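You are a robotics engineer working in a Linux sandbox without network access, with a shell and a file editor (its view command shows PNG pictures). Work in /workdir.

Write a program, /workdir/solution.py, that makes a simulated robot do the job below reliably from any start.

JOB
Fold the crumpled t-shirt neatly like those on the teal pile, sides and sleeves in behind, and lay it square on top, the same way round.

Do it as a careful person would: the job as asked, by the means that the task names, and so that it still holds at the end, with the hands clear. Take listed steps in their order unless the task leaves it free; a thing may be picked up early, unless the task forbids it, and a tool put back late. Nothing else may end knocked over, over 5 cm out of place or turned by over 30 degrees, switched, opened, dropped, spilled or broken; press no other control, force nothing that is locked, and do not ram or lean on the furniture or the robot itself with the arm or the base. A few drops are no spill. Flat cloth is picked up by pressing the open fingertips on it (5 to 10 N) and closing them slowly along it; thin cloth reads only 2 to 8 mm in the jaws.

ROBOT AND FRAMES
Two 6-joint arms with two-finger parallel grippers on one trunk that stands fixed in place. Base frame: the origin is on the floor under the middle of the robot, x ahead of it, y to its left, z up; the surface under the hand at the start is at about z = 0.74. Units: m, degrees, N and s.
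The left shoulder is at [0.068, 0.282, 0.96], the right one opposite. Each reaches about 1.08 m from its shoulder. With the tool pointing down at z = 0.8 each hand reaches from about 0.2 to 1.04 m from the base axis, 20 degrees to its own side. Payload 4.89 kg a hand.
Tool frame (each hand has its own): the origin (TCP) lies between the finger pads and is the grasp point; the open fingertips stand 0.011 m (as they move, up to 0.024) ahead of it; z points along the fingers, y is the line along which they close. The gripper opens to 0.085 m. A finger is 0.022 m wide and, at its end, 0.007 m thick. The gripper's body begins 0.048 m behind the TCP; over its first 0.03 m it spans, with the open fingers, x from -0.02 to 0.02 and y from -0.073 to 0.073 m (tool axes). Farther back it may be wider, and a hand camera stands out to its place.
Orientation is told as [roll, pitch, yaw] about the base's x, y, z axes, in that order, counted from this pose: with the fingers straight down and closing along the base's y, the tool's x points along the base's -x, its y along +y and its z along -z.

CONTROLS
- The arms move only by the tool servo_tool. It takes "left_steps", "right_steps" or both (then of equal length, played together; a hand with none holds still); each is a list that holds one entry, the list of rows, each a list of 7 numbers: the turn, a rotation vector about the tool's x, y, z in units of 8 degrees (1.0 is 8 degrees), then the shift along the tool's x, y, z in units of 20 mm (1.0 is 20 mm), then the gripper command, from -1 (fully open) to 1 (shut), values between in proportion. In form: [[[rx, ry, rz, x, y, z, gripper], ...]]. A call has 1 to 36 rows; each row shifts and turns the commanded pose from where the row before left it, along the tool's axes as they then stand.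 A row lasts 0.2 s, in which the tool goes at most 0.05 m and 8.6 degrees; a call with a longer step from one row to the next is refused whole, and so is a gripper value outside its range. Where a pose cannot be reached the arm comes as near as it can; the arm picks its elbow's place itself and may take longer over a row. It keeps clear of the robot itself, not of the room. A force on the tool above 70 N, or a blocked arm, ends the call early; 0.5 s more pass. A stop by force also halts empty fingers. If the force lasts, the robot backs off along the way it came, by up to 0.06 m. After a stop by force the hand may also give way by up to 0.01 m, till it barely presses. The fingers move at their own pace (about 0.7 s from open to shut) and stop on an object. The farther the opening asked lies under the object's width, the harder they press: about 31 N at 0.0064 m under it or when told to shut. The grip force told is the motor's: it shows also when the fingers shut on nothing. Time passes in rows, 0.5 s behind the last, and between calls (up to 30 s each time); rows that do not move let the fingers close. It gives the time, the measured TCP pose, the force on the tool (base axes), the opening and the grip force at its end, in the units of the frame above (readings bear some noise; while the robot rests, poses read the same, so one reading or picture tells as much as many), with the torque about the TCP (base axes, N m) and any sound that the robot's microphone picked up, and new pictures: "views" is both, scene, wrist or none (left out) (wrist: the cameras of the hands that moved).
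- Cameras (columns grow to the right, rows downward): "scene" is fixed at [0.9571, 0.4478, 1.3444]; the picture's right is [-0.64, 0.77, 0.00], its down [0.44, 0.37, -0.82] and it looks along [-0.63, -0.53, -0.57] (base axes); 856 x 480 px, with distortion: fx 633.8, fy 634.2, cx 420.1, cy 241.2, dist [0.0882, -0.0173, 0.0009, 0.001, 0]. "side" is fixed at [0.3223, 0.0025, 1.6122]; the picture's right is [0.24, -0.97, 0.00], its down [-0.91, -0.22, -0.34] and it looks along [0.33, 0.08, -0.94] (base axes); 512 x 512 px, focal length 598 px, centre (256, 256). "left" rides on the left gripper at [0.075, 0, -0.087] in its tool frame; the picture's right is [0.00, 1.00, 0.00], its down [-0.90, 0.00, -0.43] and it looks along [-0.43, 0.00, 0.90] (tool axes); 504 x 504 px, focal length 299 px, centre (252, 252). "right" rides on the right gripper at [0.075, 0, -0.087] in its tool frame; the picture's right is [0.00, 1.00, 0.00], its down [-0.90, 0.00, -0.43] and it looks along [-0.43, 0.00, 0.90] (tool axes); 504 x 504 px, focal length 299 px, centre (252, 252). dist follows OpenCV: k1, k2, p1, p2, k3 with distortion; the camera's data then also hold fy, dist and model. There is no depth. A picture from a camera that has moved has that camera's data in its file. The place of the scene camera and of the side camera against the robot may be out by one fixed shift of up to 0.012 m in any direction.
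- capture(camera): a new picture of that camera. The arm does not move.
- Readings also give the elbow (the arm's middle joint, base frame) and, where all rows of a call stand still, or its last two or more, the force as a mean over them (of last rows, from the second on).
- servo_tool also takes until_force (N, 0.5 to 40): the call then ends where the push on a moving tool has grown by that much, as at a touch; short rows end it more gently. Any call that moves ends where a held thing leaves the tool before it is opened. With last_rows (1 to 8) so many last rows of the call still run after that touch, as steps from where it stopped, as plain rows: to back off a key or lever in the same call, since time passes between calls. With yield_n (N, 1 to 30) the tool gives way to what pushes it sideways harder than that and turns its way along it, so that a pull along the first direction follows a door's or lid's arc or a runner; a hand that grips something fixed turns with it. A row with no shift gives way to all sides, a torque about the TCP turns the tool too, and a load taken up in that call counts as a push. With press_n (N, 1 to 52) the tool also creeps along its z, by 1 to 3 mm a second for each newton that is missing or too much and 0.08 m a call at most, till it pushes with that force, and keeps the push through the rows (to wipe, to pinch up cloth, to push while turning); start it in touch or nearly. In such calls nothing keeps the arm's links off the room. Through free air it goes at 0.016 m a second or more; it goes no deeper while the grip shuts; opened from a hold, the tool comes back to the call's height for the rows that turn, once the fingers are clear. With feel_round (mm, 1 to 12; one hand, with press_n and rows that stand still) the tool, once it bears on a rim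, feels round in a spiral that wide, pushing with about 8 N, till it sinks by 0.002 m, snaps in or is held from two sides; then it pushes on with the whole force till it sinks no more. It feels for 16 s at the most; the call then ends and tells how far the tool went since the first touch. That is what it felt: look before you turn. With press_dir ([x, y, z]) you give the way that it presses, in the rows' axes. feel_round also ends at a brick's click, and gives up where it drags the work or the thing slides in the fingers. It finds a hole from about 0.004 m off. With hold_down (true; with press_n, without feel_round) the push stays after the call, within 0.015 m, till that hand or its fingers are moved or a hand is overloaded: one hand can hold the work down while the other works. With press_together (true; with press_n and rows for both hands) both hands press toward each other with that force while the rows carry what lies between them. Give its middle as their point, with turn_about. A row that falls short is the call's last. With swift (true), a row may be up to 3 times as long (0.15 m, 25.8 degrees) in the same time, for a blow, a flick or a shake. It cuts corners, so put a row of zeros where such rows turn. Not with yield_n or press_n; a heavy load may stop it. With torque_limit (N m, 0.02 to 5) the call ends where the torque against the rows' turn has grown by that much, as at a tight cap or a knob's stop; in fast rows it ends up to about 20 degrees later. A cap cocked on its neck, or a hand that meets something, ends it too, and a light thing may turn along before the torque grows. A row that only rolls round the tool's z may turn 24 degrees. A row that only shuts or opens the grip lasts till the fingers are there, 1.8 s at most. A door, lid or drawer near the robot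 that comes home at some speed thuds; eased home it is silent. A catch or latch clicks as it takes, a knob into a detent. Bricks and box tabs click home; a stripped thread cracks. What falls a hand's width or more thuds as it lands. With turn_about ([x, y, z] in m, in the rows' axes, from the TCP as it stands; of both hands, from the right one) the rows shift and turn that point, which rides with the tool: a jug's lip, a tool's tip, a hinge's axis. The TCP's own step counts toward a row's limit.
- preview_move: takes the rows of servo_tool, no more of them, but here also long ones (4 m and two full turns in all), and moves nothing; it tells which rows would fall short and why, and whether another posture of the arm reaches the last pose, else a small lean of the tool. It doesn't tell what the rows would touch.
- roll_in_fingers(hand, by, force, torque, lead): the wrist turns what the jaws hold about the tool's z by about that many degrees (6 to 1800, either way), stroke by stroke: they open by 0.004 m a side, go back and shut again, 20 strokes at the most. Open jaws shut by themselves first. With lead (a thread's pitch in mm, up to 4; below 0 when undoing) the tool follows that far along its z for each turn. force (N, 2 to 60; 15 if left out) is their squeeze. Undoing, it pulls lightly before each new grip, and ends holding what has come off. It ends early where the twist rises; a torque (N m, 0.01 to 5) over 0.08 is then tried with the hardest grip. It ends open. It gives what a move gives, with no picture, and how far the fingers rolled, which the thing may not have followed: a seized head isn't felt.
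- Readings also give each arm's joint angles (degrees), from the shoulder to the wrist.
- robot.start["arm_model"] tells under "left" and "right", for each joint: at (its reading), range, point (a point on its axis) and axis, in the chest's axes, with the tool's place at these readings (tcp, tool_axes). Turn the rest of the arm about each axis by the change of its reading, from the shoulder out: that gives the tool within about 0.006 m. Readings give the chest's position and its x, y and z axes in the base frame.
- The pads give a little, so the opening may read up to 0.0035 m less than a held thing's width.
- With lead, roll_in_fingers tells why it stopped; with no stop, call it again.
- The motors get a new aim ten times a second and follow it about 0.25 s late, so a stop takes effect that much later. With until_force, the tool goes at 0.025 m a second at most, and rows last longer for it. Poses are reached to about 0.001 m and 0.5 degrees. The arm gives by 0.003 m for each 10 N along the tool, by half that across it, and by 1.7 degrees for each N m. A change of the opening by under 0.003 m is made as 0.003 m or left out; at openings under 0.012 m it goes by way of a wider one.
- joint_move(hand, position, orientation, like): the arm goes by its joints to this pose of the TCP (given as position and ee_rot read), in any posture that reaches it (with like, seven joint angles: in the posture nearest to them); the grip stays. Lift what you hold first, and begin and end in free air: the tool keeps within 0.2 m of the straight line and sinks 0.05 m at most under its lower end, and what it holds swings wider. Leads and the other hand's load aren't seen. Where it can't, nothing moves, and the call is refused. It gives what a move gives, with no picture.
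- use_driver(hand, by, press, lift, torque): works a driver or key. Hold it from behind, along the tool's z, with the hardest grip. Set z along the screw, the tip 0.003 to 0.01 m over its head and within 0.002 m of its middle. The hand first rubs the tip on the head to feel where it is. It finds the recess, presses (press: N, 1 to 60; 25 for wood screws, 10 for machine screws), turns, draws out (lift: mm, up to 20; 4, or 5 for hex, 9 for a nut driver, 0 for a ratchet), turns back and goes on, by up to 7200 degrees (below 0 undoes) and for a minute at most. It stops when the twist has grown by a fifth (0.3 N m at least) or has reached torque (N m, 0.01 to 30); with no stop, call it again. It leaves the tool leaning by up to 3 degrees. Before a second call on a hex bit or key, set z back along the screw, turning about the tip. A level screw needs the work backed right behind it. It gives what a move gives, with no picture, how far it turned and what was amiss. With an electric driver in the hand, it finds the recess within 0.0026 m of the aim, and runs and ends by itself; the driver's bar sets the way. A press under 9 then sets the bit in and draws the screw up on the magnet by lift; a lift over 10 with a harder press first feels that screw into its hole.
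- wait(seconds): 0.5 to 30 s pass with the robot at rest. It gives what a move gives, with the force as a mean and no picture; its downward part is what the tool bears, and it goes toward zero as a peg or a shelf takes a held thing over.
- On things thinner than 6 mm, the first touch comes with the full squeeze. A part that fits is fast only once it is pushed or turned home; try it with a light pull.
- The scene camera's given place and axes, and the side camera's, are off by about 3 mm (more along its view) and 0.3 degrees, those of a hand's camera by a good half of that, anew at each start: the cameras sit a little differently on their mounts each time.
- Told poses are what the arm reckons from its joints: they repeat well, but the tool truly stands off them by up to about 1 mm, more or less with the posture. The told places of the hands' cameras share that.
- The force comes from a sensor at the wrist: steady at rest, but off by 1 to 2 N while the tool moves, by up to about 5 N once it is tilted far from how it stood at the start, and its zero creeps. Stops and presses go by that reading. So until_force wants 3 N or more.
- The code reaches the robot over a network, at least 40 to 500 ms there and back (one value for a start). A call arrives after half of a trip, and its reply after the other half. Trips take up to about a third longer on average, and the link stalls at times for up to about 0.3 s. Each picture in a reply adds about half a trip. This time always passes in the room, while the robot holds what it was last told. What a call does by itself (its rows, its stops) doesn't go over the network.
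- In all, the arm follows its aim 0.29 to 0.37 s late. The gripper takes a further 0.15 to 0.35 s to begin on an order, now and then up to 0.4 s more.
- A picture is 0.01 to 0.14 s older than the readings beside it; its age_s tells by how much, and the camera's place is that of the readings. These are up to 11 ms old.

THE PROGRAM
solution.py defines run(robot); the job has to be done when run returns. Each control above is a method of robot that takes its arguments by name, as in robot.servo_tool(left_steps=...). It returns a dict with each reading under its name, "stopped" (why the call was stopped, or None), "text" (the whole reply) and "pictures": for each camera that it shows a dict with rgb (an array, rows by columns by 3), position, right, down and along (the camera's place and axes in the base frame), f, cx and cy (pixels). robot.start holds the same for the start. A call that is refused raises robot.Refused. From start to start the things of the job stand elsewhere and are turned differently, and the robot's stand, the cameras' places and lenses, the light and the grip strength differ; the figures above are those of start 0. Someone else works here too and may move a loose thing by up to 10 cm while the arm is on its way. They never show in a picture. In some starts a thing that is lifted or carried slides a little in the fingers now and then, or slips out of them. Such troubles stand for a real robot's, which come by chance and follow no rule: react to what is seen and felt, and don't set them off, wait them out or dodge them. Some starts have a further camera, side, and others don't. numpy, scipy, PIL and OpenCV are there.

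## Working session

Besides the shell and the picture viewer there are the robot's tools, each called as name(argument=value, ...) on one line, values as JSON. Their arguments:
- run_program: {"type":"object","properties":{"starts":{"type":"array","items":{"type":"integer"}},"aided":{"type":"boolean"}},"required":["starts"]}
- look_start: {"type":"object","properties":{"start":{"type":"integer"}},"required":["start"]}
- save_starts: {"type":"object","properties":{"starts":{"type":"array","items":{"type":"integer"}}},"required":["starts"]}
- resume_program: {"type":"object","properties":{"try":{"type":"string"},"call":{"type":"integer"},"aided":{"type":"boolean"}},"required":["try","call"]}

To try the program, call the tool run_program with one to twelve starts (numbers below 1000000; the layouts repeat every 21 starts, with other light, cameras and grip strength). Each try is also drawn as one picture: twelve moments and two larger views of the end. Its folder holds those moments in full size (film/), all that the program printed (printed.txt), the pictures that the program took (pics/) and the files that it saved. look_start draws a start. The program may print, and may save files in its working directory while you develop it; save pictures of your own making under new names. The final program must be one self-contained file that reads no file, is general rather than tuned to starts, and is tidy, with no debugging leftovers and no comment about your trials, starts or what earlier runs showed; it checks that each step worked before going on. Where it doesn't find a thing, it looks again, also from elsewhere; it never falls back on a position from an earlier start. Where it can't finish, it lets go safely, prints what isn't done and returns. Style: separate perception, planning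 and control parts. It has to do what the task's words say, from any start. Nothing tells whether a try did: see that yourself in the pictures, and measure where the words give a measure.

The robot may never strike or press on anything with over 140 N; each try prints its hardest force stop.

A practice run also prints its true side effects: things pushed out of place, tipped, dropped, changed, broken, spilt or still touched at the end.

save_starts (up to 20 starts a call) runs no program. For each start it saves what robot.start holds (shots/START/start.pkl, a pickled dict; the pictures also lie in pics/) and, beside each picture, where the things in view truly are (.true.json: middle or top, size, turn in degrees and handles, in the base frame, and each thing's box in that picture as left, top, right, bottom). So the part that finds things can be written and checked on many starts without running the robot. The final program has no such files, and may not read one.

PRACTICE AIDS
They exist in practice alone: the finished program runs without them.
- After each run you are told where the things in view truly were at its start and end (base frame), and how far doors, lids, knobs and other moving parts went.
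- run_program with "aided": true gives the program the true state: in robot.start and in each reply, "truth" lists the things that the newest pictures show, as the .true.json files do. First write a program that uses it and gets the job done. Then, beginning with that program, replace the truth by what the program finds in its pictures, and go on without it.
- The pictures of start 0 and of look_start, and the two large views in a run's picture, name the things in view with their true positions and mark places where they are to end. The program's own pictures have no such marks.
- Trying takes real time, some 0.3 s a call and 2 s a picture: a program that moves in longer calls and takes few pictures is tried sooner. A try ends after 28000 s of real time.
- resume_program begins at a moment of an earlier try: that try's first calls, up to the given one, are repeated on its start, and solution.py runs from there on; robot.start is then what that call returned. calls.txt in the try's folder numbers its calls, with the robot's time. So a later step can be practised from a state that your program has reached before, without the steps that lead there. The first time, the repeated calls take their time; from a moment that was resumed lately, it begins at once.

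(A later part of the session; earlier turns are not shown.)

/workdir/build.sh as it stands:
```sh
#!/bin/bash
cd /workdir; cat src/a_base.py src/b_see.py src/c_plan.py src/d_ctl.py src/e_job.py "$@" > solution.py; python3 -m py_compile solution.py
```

```bash
cd /workdir; cat src/c_plan.py src/d_ctl.py
```

```text
# ------------------------------------------------------------------------------------------------
# Planning
# ------------------------------------------------------------------------------------------------

ARM_BASE = (0.06, 0.42, 0.96)   # of the left arm; the right one is its mirror image
ARM_REACH = 0.817               # upper arm and forearm
WRIST_BEHIND_TIP = 0.267
WRIST_ASIDE = 0.127
WRIST_LINK = 0.1
CAMERA = (0.075, 0.0, -0.112)   # from the fingertips, in the tool's axes
CAMERA_TILT = 25.5
CAMERA_CORNER = (0.1, 0.0, -0.09)
SPARE = 0.012                   # kept in hand at every limit of an arm

AIR_LEANS = np.arange(-45, 76, 5)
PINCH_LEANS = np.array([0, 8, -8, 16, -16, 24, -24, 30, -30, 38, -38, 45, -45])


class Room:
    """The table's bounds and the pile: where cloth may lie and where the hands can go."""

    def __init__(self, near=0.1, far=np.inf, left=np.inf, pile=None):
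        self.near, self.far, self.left, self.pile = near, far, left, pile

    def slack(self, hand, poses):
        """How far poses lie within the arm's reach and clear of the robot, the walls and the table."""
        axes = tool_axes(poses)
        along = axes[..., 2]
        wrist = poses[..., :3] - WRIST_BEHIND_TIP * along
        arm = wrist - np.multiply(ARM_BASE, (1, SIDE[hand], 1))
        radius = np.hypot(arm[..., 0], arm[..., 1])
        plane = heading_of(arm) + SIDE[hand] * np.degrees(np.arcsin(np.minimum(1, WRIST_ASIDE / radius)))
        outward, normal = (np.insert(unit(plane + turn), 2, 0, -1) for turn in (0, 90))
        link = np.cross(along, normal)
        forearm_end = arm - WRIST_LINK * link / np.linalg.norm(link, axis=-1, keepdims=True)
        camera = poses[..., :3] + axes @ CAMERA_CORNER
        return np.min([
            ARM_REACH - np.hypot((forearm_end * outward).sum(-1), forearm_end[..., 2]),
            radius - 0.265,
            wrist[..., 0] - 0.14,
            (165 - abs(poses[..., 3] - plane)) / 500,
            camera[..., 2] - TABLE_Z - 0.012,
            self.far - 0.07 - np.maximum(poses[..., 0], camera[..., 0] - 0.04),
            self.left - np.maximum(poses[..., 1] + 0.1, wrist[..., 1] + 0.19),
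        ], axis=0)

    def easiest(self, hand, options, costs):
        """Of the poses along the last but one axis, the cheapest that is in reach, and its cost."""
        costs = costs + 1000 * np.maximum(0, SPARE - self.slack(hand, options))
        best = costs.argmin(-1)[..., None, None]
        return np.take_along_axis(options, best, -2)[..., 0, :], costs.min(-1)

    def in_air(self, hand, poses):
        """Poses leant to or from the arm's base as little as brings them within reach."""
        outward = unit(heading_of(poses[..., :2] - np.multiply(ARM_BASE[:2], (1, SIDE[hand]))))
        options = poses[..., None, :] + pose((0, 0), 0, 0, AIR_LEANS[:, None] * outward[..., None, :])
        return self.easiest(hand, options, (AIR_LEANS / 60) ** 2)

    def pinching(self, hand, point, yaw, top=TABLE_Z):
        """The pose with both fingertips on the cloth at a point, closing across the yaw.

        The tool leans only about its closing line. If the camera would come too low, it is turned round.
        """
        leans = np.concatenate([PINCH_LEANS, [38, 45, 38, 45]])
        turns = np.concatenate([0 * PINCH_LEANS, [180, 180, -180, -180]])
        yaw = np.asarray(yaw, float)[..., None]
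        heights = top + 0.003 + 0.011 * abs(np.sin(np.radians(leans)))
        options = pose(np.asarray(point)[..., None, :], heights, yaw + turns, leans[:, None] * unit(yaw))
        return self.easiest(hand, options, (leans / 30) ** 2 + abs(turns) / 180)

    def viewpoint(self, hand, target, height):
        """A pose from which the hand's camera has a target in the clear part of its picture."""
        xs = np.arange(min(target[0], self.far - 0.2) + 0.07, 0.3, -0.02)
        y = SIDE[hand] * np.clip(SIDE[hand] * target[1], -0.05, 0.5)
        y = min(y, self.left - 0.22)
        bearing = np.degrees(np.arctan2(target[0] - xs + CAMERA[0], height - CAMERA[2] - TABLE_Z))
        leans = np.outer(bearing - CAMERA_TILT + 15, (1, 0))
        options = pose(np.stack([xs, np.full_like(xs, y)], -1), height, 0, leans)
        return self.easiest(hand, options, 0.01 * np.arange(len(xs)))[0]

    def crowding(self, points):
        """How far cloth at these points would stick out over the table's edges or on to the pile."""
        into_pile = np.min(np.add(PILE_HALF, 0.015) - abs(self.pile.to_local(points)), -1)
        return np.max([into_pile, self.near - points[..., 0], points[..., 0] - self.far + 0.03,
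                       points[..., 1] - self.left + 0.03, 0 * into_pile], axis=0).max(-1)

    def place(self, headings, footprint, pinches, stations, preferred=0.0):
        """The frame in which cloth fits on the table and the hands reach what they have to.

        footprint: (ahead, left) points of the cloth; pinches: (hand, ahead, left, yaw);
        stations: (hand, ahead, left, z, yaw, weight) that the hands pass in the air.
        """
        xs = max(self.near, 0.36) + np.arange(0.01, 0.26, 0.015)
        ys = max(self.pile.origin[1], -0.3) + np.arange(0.1, 0.56, 0.015)
        x, y, heading = (values.ravel() for values in np.meshgrid(xs, ys, headings))
        origins, aheads, lefts = np.stack([x, y], -1), unit(heading), unit(heading + 90)
        cloth = origins[:, None] + footprint @ np.stack([aheads, lefts], 1)
        costs = 1000 * self.crowding(cloth) + ((heading - preferred) / 25) ** 2
        costs += 4 * (x - 0.46) ** 2 + 4 * (y - 0.1) ** 2
        keep = np.argsort(costs)[:800]
        origins, aheads, lefts, heading, costs = (a[keep] for a in (origins, aheads, lefts, heading, costs))
        for hand, ahead, left, yaw in pinches:
            costs += self.pinching(hand, origins + ahead * aheads + left * lefts, heading + yaw)[1]
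        for hand, ahead, left, z, yaw, weight in stations:
            poses = pose(origins + ahead * aheads + left * lefts, z, heading + yaw)
            costs += weight * self.in_air(hand, poses)[1]
        best = costs.argmin()
        return Frame(origins[best], float(heading[best]))

    def run_ahead(self, frame, half_span, z, longest):
        """How far ahead in a frame both hands get, at this height and spacing."""
        aheads = np.arange(longest, 0.1, -0.01)
        costs = sum(self.in_air(hand, pose(frame.at(aheads[:, None], SIDE[hand] * half_span), z,
                                           frame.heading))[1] for hand in HANDS)
        return aheads[np.argmin(np.maximum(costs, 3.5))]


HEM_INSET = 0.013           # a hem corner is held this far inside the hem
CORNER_HALF = BODY_HALF - 0.02
HEM_HOLD = 0.022            # where a side fold is held, above the hem
HANG_Z = TABLE_Z + LENGTH - 0.01    # the collar of a shirt held by the hem just touches the table
STACK_HALF = 0.075          # half the spacing of the hands on the cross fold


def shirt_footprint(right, left, sleeve_right, sleeve_left, sleeves_from=0.27):
    return np.vstack([box((0, LENGTH - 0.03), (-right, left), 0.06),
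                      box((sleeves_from, 0.39), (-sleeve_right, sleeve_left), 0.06)])


def plan_trail(room):
    """Where the shirt is drawn out by one corner; its far end lies at the frame's origin."""
    return room.place(np.arange(10, 81, 10), box((-0.02, 0.5), (-0.11, 0.11), 0.06),
                      [("right", 0.0, 0.05, 0), ("right", 0.14, 0.05, 0), ("right", 0.05, 0.05, -45)],
                      [("left", -0.03, 0, 1.33, 0, 1), ("left", 0.52, 0, 0.77, 0, 1)], preferred=40)


def plan_spread(room):
    """The frame of the hem for spreading the shirt out."""
    shoulder = HEM_TO_PRINT + SHOULDER
    footprint = shirt_footprint(BODY_HALF + 0.01, BODY_HALF + 0.01, SLEEVE_HALF - 0.01, SLEEVE_HALF, 0.2)
    pinches = [(hand, ahead, SIDE[hand] * CORNER_HALF, 0) for hand in HANDS for ahead in (0, 0.06)]
    pinches += [("right", 0.03, -SIDE_FOLD, 0), ("left", shoulder, -SIDE_FOLD, 0)]
    stations = [(hand, 0.22, SIDE[hand] * 0.24, 0.77, 0, 1) for hand in HANDS]
    stations += [(hand, ahead, SIDE[hand] * 0.14, HANG_Z, 0, weight)
                 for hand in HANDS for ahead, weight in ((0.3, 0.5), (LENGTH + 0.02, 0.02))]
    return room.place(np.arange(-20, 21, 5), footprint - (0.01, 0), pinches, stations)


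def plan_folding(room):
    """The frame of the hem for the shirt with its right side tucked in."""
    shoulder, fold = HEM_TO_PRINT + SHOULDER, HEM_TO_PRINT - CROSS_FOLD
    footprint = shirt_footprint(SIDE_FOLD + 0.045, BODY_HALF, SIDE_FOLD + 0.045, SLEEVE_HALF)
    pinches = [("right", HEM_HOLD, SIDE_FOLD + 0.015, 0), ("left", shoulder, SIDE_FOLD + 0.015, 0),
               ("right", HEM_HOLD, -SIDE_FOLD, 0), ("left", shoulder, -SIDE_FOLD, 0),
               ("right", fold, 0.015 - STACK_HALF, 90), ("left", fold, STACK_HALF, -90)]
    stations = [("right", HEM_HOLD, BODY_HALF + 0.02, 1.0, 0, 0.2), ("left", shoulder, SLEEVE_HALF, 1.11, 0, 1)]
    return room.place(np.arange(-20, 41, 5), footprint, pinches, stations)


# ------------------------------------------------------------------------------------------------
# Control
# ------------------------------------------------------------------------------------------------

JAWS_OPEN = 0.085
PINCH_GAP = 0.04
PINCH_PRESS = 6             # N
STRETCH_FORCE = 3           # N
MAX_ROWS = 36
ROW_TURN = 7.5              # degrees in a row
FAST, STEADY, SLOW = 0.048, 0.036, 0.022    # metres in a row


class Arms:
    """Moves the two hands together along paths of poses, and pinches and releases cloth."""

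    def __init__(self, robot, room):
        self.robot, self.room = robot, room
        self.reply = robot.start
        self.yaw = {hand: self.reply[f"{hand}_ee_rot"][2] for hand in HANDS}
        self.gap = {hand: 0.0 if self.reply[f"{hand}_finger_gap"] < 0.012 else JAWS_OPEN for hand in HANDS}

    def at(self, hand):
        return pose_from_reading(self.reply[f"{hand}_position"], self.reply[f"{hand}_ee_rot"], self.yaw[hand])

    def picture(self, hand):
        return self.reply["pictures"][hand]

    def spacing(self):
        return distance(*(self.at(hand)[:3] for hand in HANDS))

    def servo(self, poses, gaps, **options):
        """One call of the servo: for each hand a pose and a jaw gap for every row."""
        steps = {}
        for hand, path in poses.items():
            path = np.vstack([self.at(hand), path])
            axes = tool_axes(path)
            back = axes[:-1].transpose(0, 2, 1)
            turns = Rotation.from_matrix(back @ axes[1:]).as_rotvec(degrees=True)
            shifts = np.einsum("nij,nj->ni", back, np.diff(path[:, :3] - FINGERTIP * axes[..., 2], axis=0))
            grips = 1 - 2 * np.broadcast_to(gaps[hand], len(turns)) / JAWS_OPEN
            steps[f"{hand}_steps"] = [np.column_stack([turns / 8, shifts / 0.02, grips]).tolist()]
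        try:
            self.reply = self.robot.servo_tool(**steps, **options)
        except self.robot.Refused as refusal:
            raise StepFailed(f"a move was refused: {refusal}") from refusal
        for hand, path in poses.items():
            self.yaw[hand], self.gap[hand] = path[-1][3], np.ravel(gaps[hand])[-1]

    def rows(self, paths, speed):
        """Poses for each row through the waypoints, which the hands pass at the same moments."""
        hands = list(paths)
        start = np.array([self.at(hand) for hand in hands])
        knots = [start]
        for goal in np.stack([np.atleast_2d(paths[hand]) for hand in hands], 1):
            count = int(distance(goal[:, :3], start[:, :3]).max() / 0.14) + 1
            knots += list(np.linspace(start, goal, count + 1)[1:])
            start = goal
        knots = np.array(knots)
        for index, hand in enumerate(hands):
            knots[1:, index] = self.room.in_air(hand, knots[1:, index])[0]
        rows = []
        for start, goal in zip(knots, knots[1:]):
            turn = distance(goal[:, 3:], start[:, 3:])
            travel = distance(goal[:, :3], start[:, :3]) + FINGERTIP * np.radians(turn)
            count = max(1, int(np.ceil(max(travel.max() / speed, turn.max() / ROW_TURN))))
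            rows += list(np.linspace(start, goal, count + 1)[1:])
        return dict(zip(hands, np.swapaxes(rows, 0, 1)))

    def move(self, paths, speed=FAST, gap=None, look=False):
        """Go through waypoints. A repeated waypoint is a pause of one row."""
        rows = self.rows(paths, speed)
        gaps = {hand: self.gap[hand] if gap is None else gap for hand in rows}
        if look:
            rows = {hand: np.vstack([path, path[-1]]) for hand, path in rows.items()}
        total = len(next(iter(rows.values())))
        for first in range(0, total, MAX_ROWS):
            part = {hand: path[first:first + MAX_ROWS] for hand, path in rows.items()}
            self.servo(part, gaps, **({"views": "wrist"} if look and first + MAX_ROWS >= total else {}))
            if self.reply["stopped"]:
                raise StepFailed(self.reply["stopped"])
            for hand, path in part.items():
                if distance(self.at(hand)[:3], path[-1, :3]) > 0.02:
                    raise StepFailed(f"the {hand} hand fell short")
        self.check_holds()

    def check_holds(self):
        for hand in HANDS:
            if self.gap[hand] == 0 and self.reply[f"{hand}_finger_gap"] < 0.001:
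                raise StepFailed(f"the {hand} hand holds no cloth")

    def press(self, gaps, hands, force):
        """Press the fingertips down on the cloth while the jaws go through these gaps."""
        here = {hand: self.at(hand) for hand in hands}
        down = -np.mean([tool_axes(here[hand])[2] for hand in hands], axis=0)
        self.servo({hand: [here[hand]] * len(gaps) for hand in hands}, dict.fromkeys(hands, gaps),
                   press_n=force, press_dir=(down / np.linalg.norm(down)).tolist())

    def pinch(self, grips, gap):
        """From above the poses, set the open fingertips on the cloth and close them along it."""
        self.move({hand: [shifted(grip, up=0.012), grip] for hand, grip in grips.items()}, gap=gap)
        self.press(gap * np.array([1, 1, 0.75, 0.5, 0.25, 0]), list(grips), PINCH_PRESS)
        self.check_holds()

    def unpinch(self, hands):
        """Open the jaws along the table, which smooths the pinched ridge out again, and rise."""
        self.press(PINCH_GAP * np.array([0, 0, 0.35, 0.65, 0.9, 1.1]), hands, PINCH_PRESS / 2)
        self.move({hand: shifted(self.at(hand), up=0.08) for hand in hands})

    def release(self, hands, gap=0.035, sweep=(0.0, 0.0)):
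        """Open the jaws, stroke the ridge over by a level sweep, and rise."""
        paths = {}
        for hand in hands:
            here = self.at(hand)
            paths[hand] = [here] * 4 + [shifted(here, sweep, 0.006), shifted(here, sweep, 0.09)]
        self.move(paths, gap=gap)

    def stretch(self, hand, limit):
        """Draw one hand away from the other till the cloth between them is taut; gives their spacing."""
        here, there = self.at(hand), self.at(HANDS[1 - HANDS.index(hand)])
        away = unit(heading_of(here - there))
        travel = np.arange(0.005, max(limit - self.spacing(), 0.006), 0.005)[:MAX_ROWS]
        self.servo({hand: shifted(here, travel[:, None] * away)}, {hand: 0.0}, until_force=STRETCH_FORCE)
        self.check_holds()
        return self.spacing()

    def let_go(self):
        """Lower what is still held, open both hands and lift them clear."""
        for hand in HANDS:
            here = self.at(hand)
            held = self.gap[hand] == 0 and self.reply[f"{hand}_finger_gap"] > 0.001
            low = pose(here[:2], min(here[2], PILE_Z + 0.06), here[3]) if held else here
            clear = pose(here[:2], max(low[2] + 0.1, 0.95), here[3])
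            self.gap[hand] = 0.0 if held else PINCH_GAP
            for path, gap in (([low], None), ([low] * 4 + [clear], PINCH_GAP)):
                try:
                    self.move({hand: path}, gap=gap)
                except StepFailed:
                    continue
```

```bash
cd /workdir; cat src/e_job.py src/z_dev.py tools/r1.py
```

```text
# ------------------------------------------------------------------------------------------------
# The job
# ------------------------------------------------------------------------------------------------

LOOK_Z = 1.28
SURVEY = [((0.66, 0.36), (0.66, -0.26)), ((0.85, 0.3), (0.85, -0.1)), ((0.45, 0.2), (0.45, -0.35))]


class Folding:
    def __init__(self, robot):
        self.room = Room()
        self.arms = Arms(robot, self.room)
        self.focus = None       # where the shirt is expected
        self.turn = {}          # for each hand, its yaw less the heading of what it holds

    # Looking

    def survey(self):
        """Find the pile, the shirt and the table's bounds."""
        for targets in SURVEY:
            self.arms.move({hand: self.room.viewpoint(hand, target, LOOK_Z)
                            for hand, target in zip(HANDS, targets)}, gap=JAWS_OPEN, look=True)
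            pictures = [self.arms.picture(hand) for hand in ("right", "left")]
            self.room.pile = self.room.pile or find_pile(pictures[0]) or find_pile(pictures[1])
            if self.room.pile is None:
                continue
            shirt = max((Shirt(picture, self.room.pile) for picture in pictures), key=lambda seen: seen.area)
            if shirt.found:
                self.focus = shirt.middle
                self.room.near, self.room.far, self.room.left = find_table(pictures[1], shirt.middle)
                return
        raise StepFailed("the shirt or the pile was not found")

    def look(self, hand="left"):
        """Look at the whole shirt with one hand; if that is the left, the right looks at the pile."""
        shirt = None
        for height in (LOOK_Z, LOOK_Z + 0.06):
            views = {hand: self.room.viewpoint(hand, self.focus, height)}
            if hand == "left":
                x, y = self.room.pile.origin
                views["right"] = self.room.viewpoint("right", (x, min(y, views["left"][1] - 0.28)), 1.15)
            self.arms.move(views, gap=JAWS_OPEN, look=True)
            self.room.pile = find_pile(self.arms.picture("right"), self.room.pile) or self.room.pile
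            shirt = Shirt(self.arms.picture(hand), self.room.pile)
            if shirt.found:
                self.focus = (shirt.points.min(0) + shirt.points.max(0)) / 2
                if shirt.whole:
                    break
        if not shirt.found:
            raise StepFailed("the shirt is not in sight")
        return shirt

    # Handling

    def grasp(self, shirt, targets, gap=PINCH_GAP):
        """Pinch the shirt at a point for each hand, closing across the target frame's heading."""
        grips = {hand: self.room.pinching(hand, target.origin, target.heading)[0]
                 for hand, target in targets.items()}
        self.arms.move({hand: shifted(grip, up=0.1) for hand, grip in grips.items()}, gap=gap, look=True)
        for hand, grip in grips.items():
            close_up = TopView(self.arms.picture(hand), shirt.view.height, jaws_open=False)
            if close_up.differs_from(shirt.view, grip[:2], 0.05):
                raise StepFailed("the shirt has moved")
        self.arms.pinch(grips, gap)
        self.turn.update({hand: grips[hand][3] - targets[hand].heading for hand in grips})
        return grips

    def grasp_corner(self, shirt, hand, scores):
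        """Pinch the corner with the highest score; the heading of what is held is out of the cloth."""
        tip = shirt.tip(scores)
        yaw = wrapped(tip.heading - 25, 180) + 25
        self.grasp(shirt, {hand: Frame(tip.at(0.025), yaw)})
        self.turn[hand] = wrapped(self.turn[hand] + yaw - tip.heading - 180)

    def holding(self, hand, point, z, heading, lean=(0.0, 0.0)):
        """The pose that has what a hand holds at a point and at this heading."""
        return pose(point, z, heading + self.turn[hand], lean)

    def trail(self, shirt, heading):
        """Hang the shirt from its outermost corner towards a heading and draw it out on the table."""
        offsets = shirt.points - shirt.middle
        self.grasp_corner(shirt, "left", offsets @ unit(heading) + np.linalg.norm(offsets, axis=1))
        lane = plan_trail(self.room)
        stations = [(-0.03, 1.34)] * 5 + [(-0.01, 1.275), (0.48, 0.83), (0.52, 0.77)]
        path = [pose(lane.at(ahead), z, wrapped(lane.heading + self.turn["left"])) for ahead, z in stations]
        self.arms.move({"left": [shifted(self.arms.at("left"), up=0.25), *path]})
        self.focus = lane.at(0.14)

    def hang_between_corners(self):
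        """Stretch the shirt between the two held corners and lay it down, moving away from the robot."""
        hem = plan_spread(self.room)

        def pair(ahead, z, span):
            middle = min(0.0, 0.24 - span / 2)
            return {hand: pose(hem.at(ahead, middle + SIDE[hand] * span / 2), z,
                               wrapped(hem.heading + SIDE[hand] * 90 + self.turn[hand])) for hand in HANDS}

        loose = min(self.arms.spacing() - 0.01, 0.43)
        raised = {hand: shifted(self.arms.at(hand), up=0.15) for hand in HANDS}
        self.follow([raised] + [pair(0.0, 1.22, loose)] * 3)
        span = self.arms.stretch("right", 0.6) - 0.012
        run = self.room.run_ahead(hem, 0.24, 0.77, 0.34)
        stations = [(-0.03, 1.14)] * 4 + [(-0.02, 1.09), (run - 0.04, 1.125 - run), (run, 0.77)]
        self.follow([pair(ahead, z, span) for ahead, z in stations], STEADY)
        self.focus = hem.at(0.16)
        return hem

    def shake_out(self, shirt, heading):
        """Go from corner to corner till the shirt hangs by its sleeves and lies with its hem to the robot."""
        self.trail(shirt, heading)
        shirt = self.look("right")
        scores = distance(shirt.points, self.arms.at("left")[:2])
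        for _ in range(3):
            self.grasp_corner(shirt, "right", scores)
            hem = self.hang_between_corners()
            self.arms.release(["right"])
            shirt = self.look("right")
            if shirt.hem(hem.heading):
                break
            scores = -hem.to_local(shirt.points)[:, 0]
        self.arms.release(["left"])
        return shirt

    def follow(self, waypoints, speed=FAST, **options):
        self.arms.move({hand: [waypoint[hand] for waypoint in waypoints] for hand in HANDS}, speed, **options)

    def spread(self, shirt, hem):
        """Hang the shirt from its hem corners and lay it out flat, moving towards the robot.

        Where the hands can't go as far as the collar should lie, the spare length is laid in a pleat.
        """
        corners = dict(zip(("right", "left"), shirt.near_corners(hem.heading)))
        grips = self.grasp(shirt, {hand: Frame(corner, hem.heading).moved(HEM_INSET, -SIDE[hand] * 0.02)
                                   for hand, corner in corners.items()})
        goal = plan_spread(self.room)

        def pair(ahead, z, span):
            return {hand: self.holding(hand, goal.at(ahead, SIDE[hand] * span / 2), z, goal.heading)
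                    for hand in HANDS}

        loose = self.arms.spacing() - PINCH_GAP
        self.follow([pair(0.05, 0.86, loose), pair(0.24, HANG_Z + 0.05, loose)])
        span = self.arms.stretch("right", loose + 0.05) - 0.01
        run = self.room.run_ahead(goal, span / 2, HANG_Z + 0.02, LENGTH + 0.02)
        stations = [(run, HANG_Z + 0.04)] * 5 + [(run - 0.005, HANG_Z)]
        pleat = (LENGTH + 0.02 - run) / 2
        if pleat > 0.01:
            turning = HANG_Z - (run - 0.075)
            stations += [(0.07, turning), (0.07 + pleat, turning - pleat)]
        stations += [(0.05, TABLE_Z + 0.035), (HEM_INSET, TABLE_Z + 0.016)]
        down = {hand: self.room.pinching(hand, goal.at(HEM_INSET, SIDE[hand] * span / 2), goal.heading)[0]
                for hand in grips}
        self.follow([pair(ahead, z, span) for ahead, z in stations] + [down], STEADY)
        self.arms.unpinch(HANDS)
        self.focus = goal.at(run / 2)

    def side_line(self, frame, span, lefts, z):
        """The right hand near the hem and the left one at the shoulder, each so far left in a frame."""
        shoulder, hem = np.broadcast_to(lefts, 2)
        ahead = HEM_HOLD + np.sqrt(span ** 2 - (shoulder - hem) ** 2)
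        return {"left": self.holding("left", frame.at(ahead, shoulder), TABLE_Z + z, frame.heading),
                "right": self.holding("right", frame.at(HEM_HOLD, hem), TABLE_Z + z, frame.heading)}

    def tuck_right(self, shirt, hem):
        """Hang the shirt from its right fold line and lay it down over the trailing side and sleeve."""
        foot = hem.moved(shirt.edge_behind(hem, -SIDE_FOLD) + HEM_HOLD, -SIDE_FOLD)
        self.grasp(shirt, {"left": shirt.mark.moved(SHOULDER, -SIDE_FOLD), "right": foot})
        goal = plan_folding(self.room)
        raised = {hand: shifted(self.arms.at(hand), 0.02 * hem.left, 0.05) for hand in HANDS}
        loose = max(self.arms.spacing() - 0.005, HEM_TO_PRINT + SHOULDER - HEM_HOLD - 0.03)
        self.follow([raised, self.side_line(goal, loose, 0.15, 0.38)])
        span = self.arms.stretch("left", loose + 0.06) - 0.012
        stations = [((0.275, 0.2), 0.37)] * 4 + [((0.27, 0.2), 0.335), (0.195, 0.255), (-0.045, 0.03)]
        stations += [(0.016 - SIDE_FOLD, 0.014)]
        self.follow([self.side_line(goal, span, *station) for station in stations], STEADY)
        self.arms.release(HANDS, 0.02, -0.025 * goal.left)
        self.focus = goal.at(LENGTH / 2, 0.06)

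    def tuck_left(self, shirt, corner):
        """Lift the left fold line over the body and lower it outwards over the trailing side and sleeve."""
        axis = Frame(corner, heading_of(shirt.mark.at(0, -SIDE_FOLD) - corner)).moved(0, SIDE_FOLD)
        foot = axis.moved(shirt.edge_behind(axis, SIDE_FOLD) + HEM_HOLD, SIDE_FOLD)
        top = shirt.mark.moved(SHOULDER, SIDE_FOLD)
        self.grasp(shirt, {"left": top, "right": foot})
        line = Frame(foot.origin, heading_of(top.origin - foot.origin)).moved(-HEM_HOLD)
        span = self.arms.spacing() + 0.003
        stations = [(-0.02, 0.04)] + [(-0.165, 0.168)] * 3 + [(-0.15, 0.135), (-0.03, 0.03), (0.0, 0.014)]
        self.follow([self.side_line(line, span, *station) for station in stations], STEADY)
        self.arms.release(HANDS, 0.02, 0.025 * line.left)
        self.focus = axis.at(LENGTH / 2)

    def stack(self, shirt, fold):
        """Lift the shirt across its middle and lay it on the pile, so that the hem half goes under."""
        self.grasp(shirt, {hand: Frame(fold.at(0, SIDE[hand] * STACK_HALF), fold.heading - SIDE[hand] * 90)
                           for hand in HANDS}, gap=0.05)

        def pair(frame, ahead, z, lean=0):
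            return {hand: self.holding(hand, frame.at(ahead, SIDE[hand] * STACK_HALF), PILE_Z + z,
                                       frame.heading - SIDE[hand] * 90, lean * frame.ahead) for hand in HANDS}

        run = self.room.run_ahead(self.room.pile, STACK_HALF, PILE_Z + 0.24, 0.13)
        self.follow([pair(fold, 0, 0.27)] + [pair(self.room.pile, run, 0.26)] * 4, STEADY, look=True)
        for hand in ("left", "right"):
            self.room.pile = find_pile(self.arms.picture(hand), self.room.pile, jaws_open=False) or self.room.pile
        pile = self.room.pile
        stations = [(run, 0.25, 0), (run - 0.004, 0.215, 10), (-0.07, 0.035, 40), (-0.1, 0.018, 45)]
        self.follow([pair(pile, *station) for station in stations], SLOW)
        self.arms.release(HANDS, 0.022, -0.03 * pile.ahead)


import time
class Spy:
    def __init__(s,robot):
        s.r=robot; s.start=robot.start; s.Refused=robot.Refused; s.n=0; s.t0=time.time(); s.truth=robot.start.get('truth')
    def __getattr__(s,name):
        def call(**k):
            r=getattr(s.r,name)(**k); s.n+=1
            import sys; f=sys._getframe(1); names=[]
            while f and f.f_code.co_name!='run': names.append(f.f_code.co_name); f=f.f_back
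            tag='/'.join(n for n in names[::-1] if n not in('servo','move','follow'))
            if 'left_position' in r:
                print(f"[{s.n}] {tag} t={r['t']} real={time.time()-s.t0:.0f}",' | '.join(f"{h[0]} {np.round(r[h+'_position'],3).tolist()} {np.round(r[h+'_ee_rot']).astype(int).tolist()} F{np.linalg.norm(r[h+'_force']):.0f} g{r[h+'_finger_gap']*1000:.1f}" for h in HANDS),(r['stopped'] or '')[:90],*[l[:260] for l in r['text'].split('\n') if 'out of reach' in l],flush=True)
            return r
        return call
def fs(f): return None if f is None else (f.origin.round(3).tolist(),round(float(f.heading),1))
def tell(job,s): print('SHIRT area',round(s.area,3),'whole',s.whole,'mark',fs(s.mark),'hem',fs(s.hem(0)),'corners',np.round(s.near_corners(0),3).tolist(),'pile',fs(job.room.pile),flush=True); return s
def final(job):
    r=job.room; job.arms.move({'left':pose((0.5,min(r.pile.origin[1]+0.45,r.left-0.25)),1.1),'right':r.viewpoint('right',r.pile.origin,1.1)},gap=JAWS_OPEN,look=True)
def run(robot):
    job=Folding(Spy(robot))
    try:
        job.survey(); r=job.room; print('ROOM',r.near,r.far,r.left,fs(r.pile))
        for k in range(3):
            try:
                s=job.shake_out(tell(job,job.look()),90); break
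            except StepFailed as e:
                print('FAILED',e); job.arms.let_go()
        tell(job,s); hem=s.hem(0) or across(*s.near_corners(0))
        job.spread(s,hem); s=tell(job,job.look())
        job.tuck_right(s,s.hem(s.mark.heading) or across(*s.near_corners(s.mark.heading))); s=tell(job,job.look())
        job.tuck_left(s,s.near_corners(s.mark.heading)[0]); s=tell(job,job.look())
        axis=Frame(s.mark.origin,heading_of(s.mark.origin-np.mean(s.near_corners(s.mark.heading),0)))
        fold=axis.moved(-CROSS_FOLD); loc=fold.to_local(s.points); w=loc[abs(loc[:,0])<0.01,1]
        job.stack(s,fold.moved(0,(w.min()+w.max())/2)); final(job)
    except (StepFailed,AttributeError) as e:
        print('FAILED',repr(e))
```

```bash
cd /workdir; ./build.sh src/z_dev.py tools/r1.py; time python3 tools/fake.py 2>&1 | tail -60
```

```text
== layout 0 t 145
== layout 1 t 140
LOW left -0.006 [ 0.96  0.35  1.12  0.02 14.98 -1.23] @ new/tuck_right/stretch
LOW left 0.001 [ 9.500e-01  3.800e-01  1.120e+00  1.000e-02  1.497e+01 -6.800e-01] @ new/tuck_right
== layout 2 t 146
LOW left -0.001 [ 0.88  0.25  1.12  0.03  4.86 -1.05] @ new/tuck_right/stretch
== layout 3 t 145
== layout 4 t 202
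LOW left -0.01 [ 0.96  0.52  1.12  5.04 14.95  1.65] @ new/tuck_right/stretch
LOW left 0.0 [ 0.95  0.55  1.12  5.03 16.06  2.49] @ new/tuck_right
== layout 5 t 148
LOW left -0.014 [ 0.86  0.25  1.12  0.01 -0.04 -0.  ] @ new/tuck_right/stretch
LOW left -0.003 [ 0.86  0.28  1.12  0.01 -0.04 -0.  ] @ new/tuck_right
== layout 6 t 196
== layout 7 t 149
== layout 8 t 142
LOW left -0.005 [ 1.01  0.36  1.12 -0.03 24.97 -1.68] @ new/tuck_right/stretch
LOW left 0.002 [ 1.01  0.39  1.12 -0.03 24.96 -0.83] @ new/tuck_right
== layout 9 t 146
LOW left 0.001 [ 0.88  0.26  1.12 -0.04  4.94 -1.  ] @ new/tuck_right/stretch
== layout 10 t 144
LOW left -0.004 [ 0.87  0.36  1.12 -0.03 -0.03  0.  ] @ new/tuck_right/stretch
== layout 11 t 143
LOW left -0.001 [ 0.88  0.25  1.12  0.01  4.94 -1.05] @ new/tuck_right/stretch
== layout 12 t 144
LOW left -0.01 [ 0.91  0.41  1.12  5.04  5.02 -0.09] @ new/tuck_right/stretch
LOW left -0.002 [0.9  0.44 1.12 5.02 5.   0.09] @ new/tuck_right
== layout 13 t 145
== layout 14 t 146
== layout 15 t 144
LOW left -0.001 [ 0.88  0.25  1.12 -0.03  4.89 -1.03] @ new/tuck_right/stretch
== layout 16 t 144
== layout 17 t 149
LOW left -0.012 [ 0.96  0.52  1.12  5.01 14.92  1.62] @ new/tuck_right/stretch
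LOW left -0.001 [ 0.95  0.55  1.12  5.   16.04  2.43] @ new/tuck_right
== layout 18 t 147
LOW left -0.003 [ 0.88  0.25  1.12  0.03  4.89 -1.05] @ new/tuck_right/stretch
== layout 19 t 145
real	2m18.800s
user	2m24.103s
sys	0m2.303s
```

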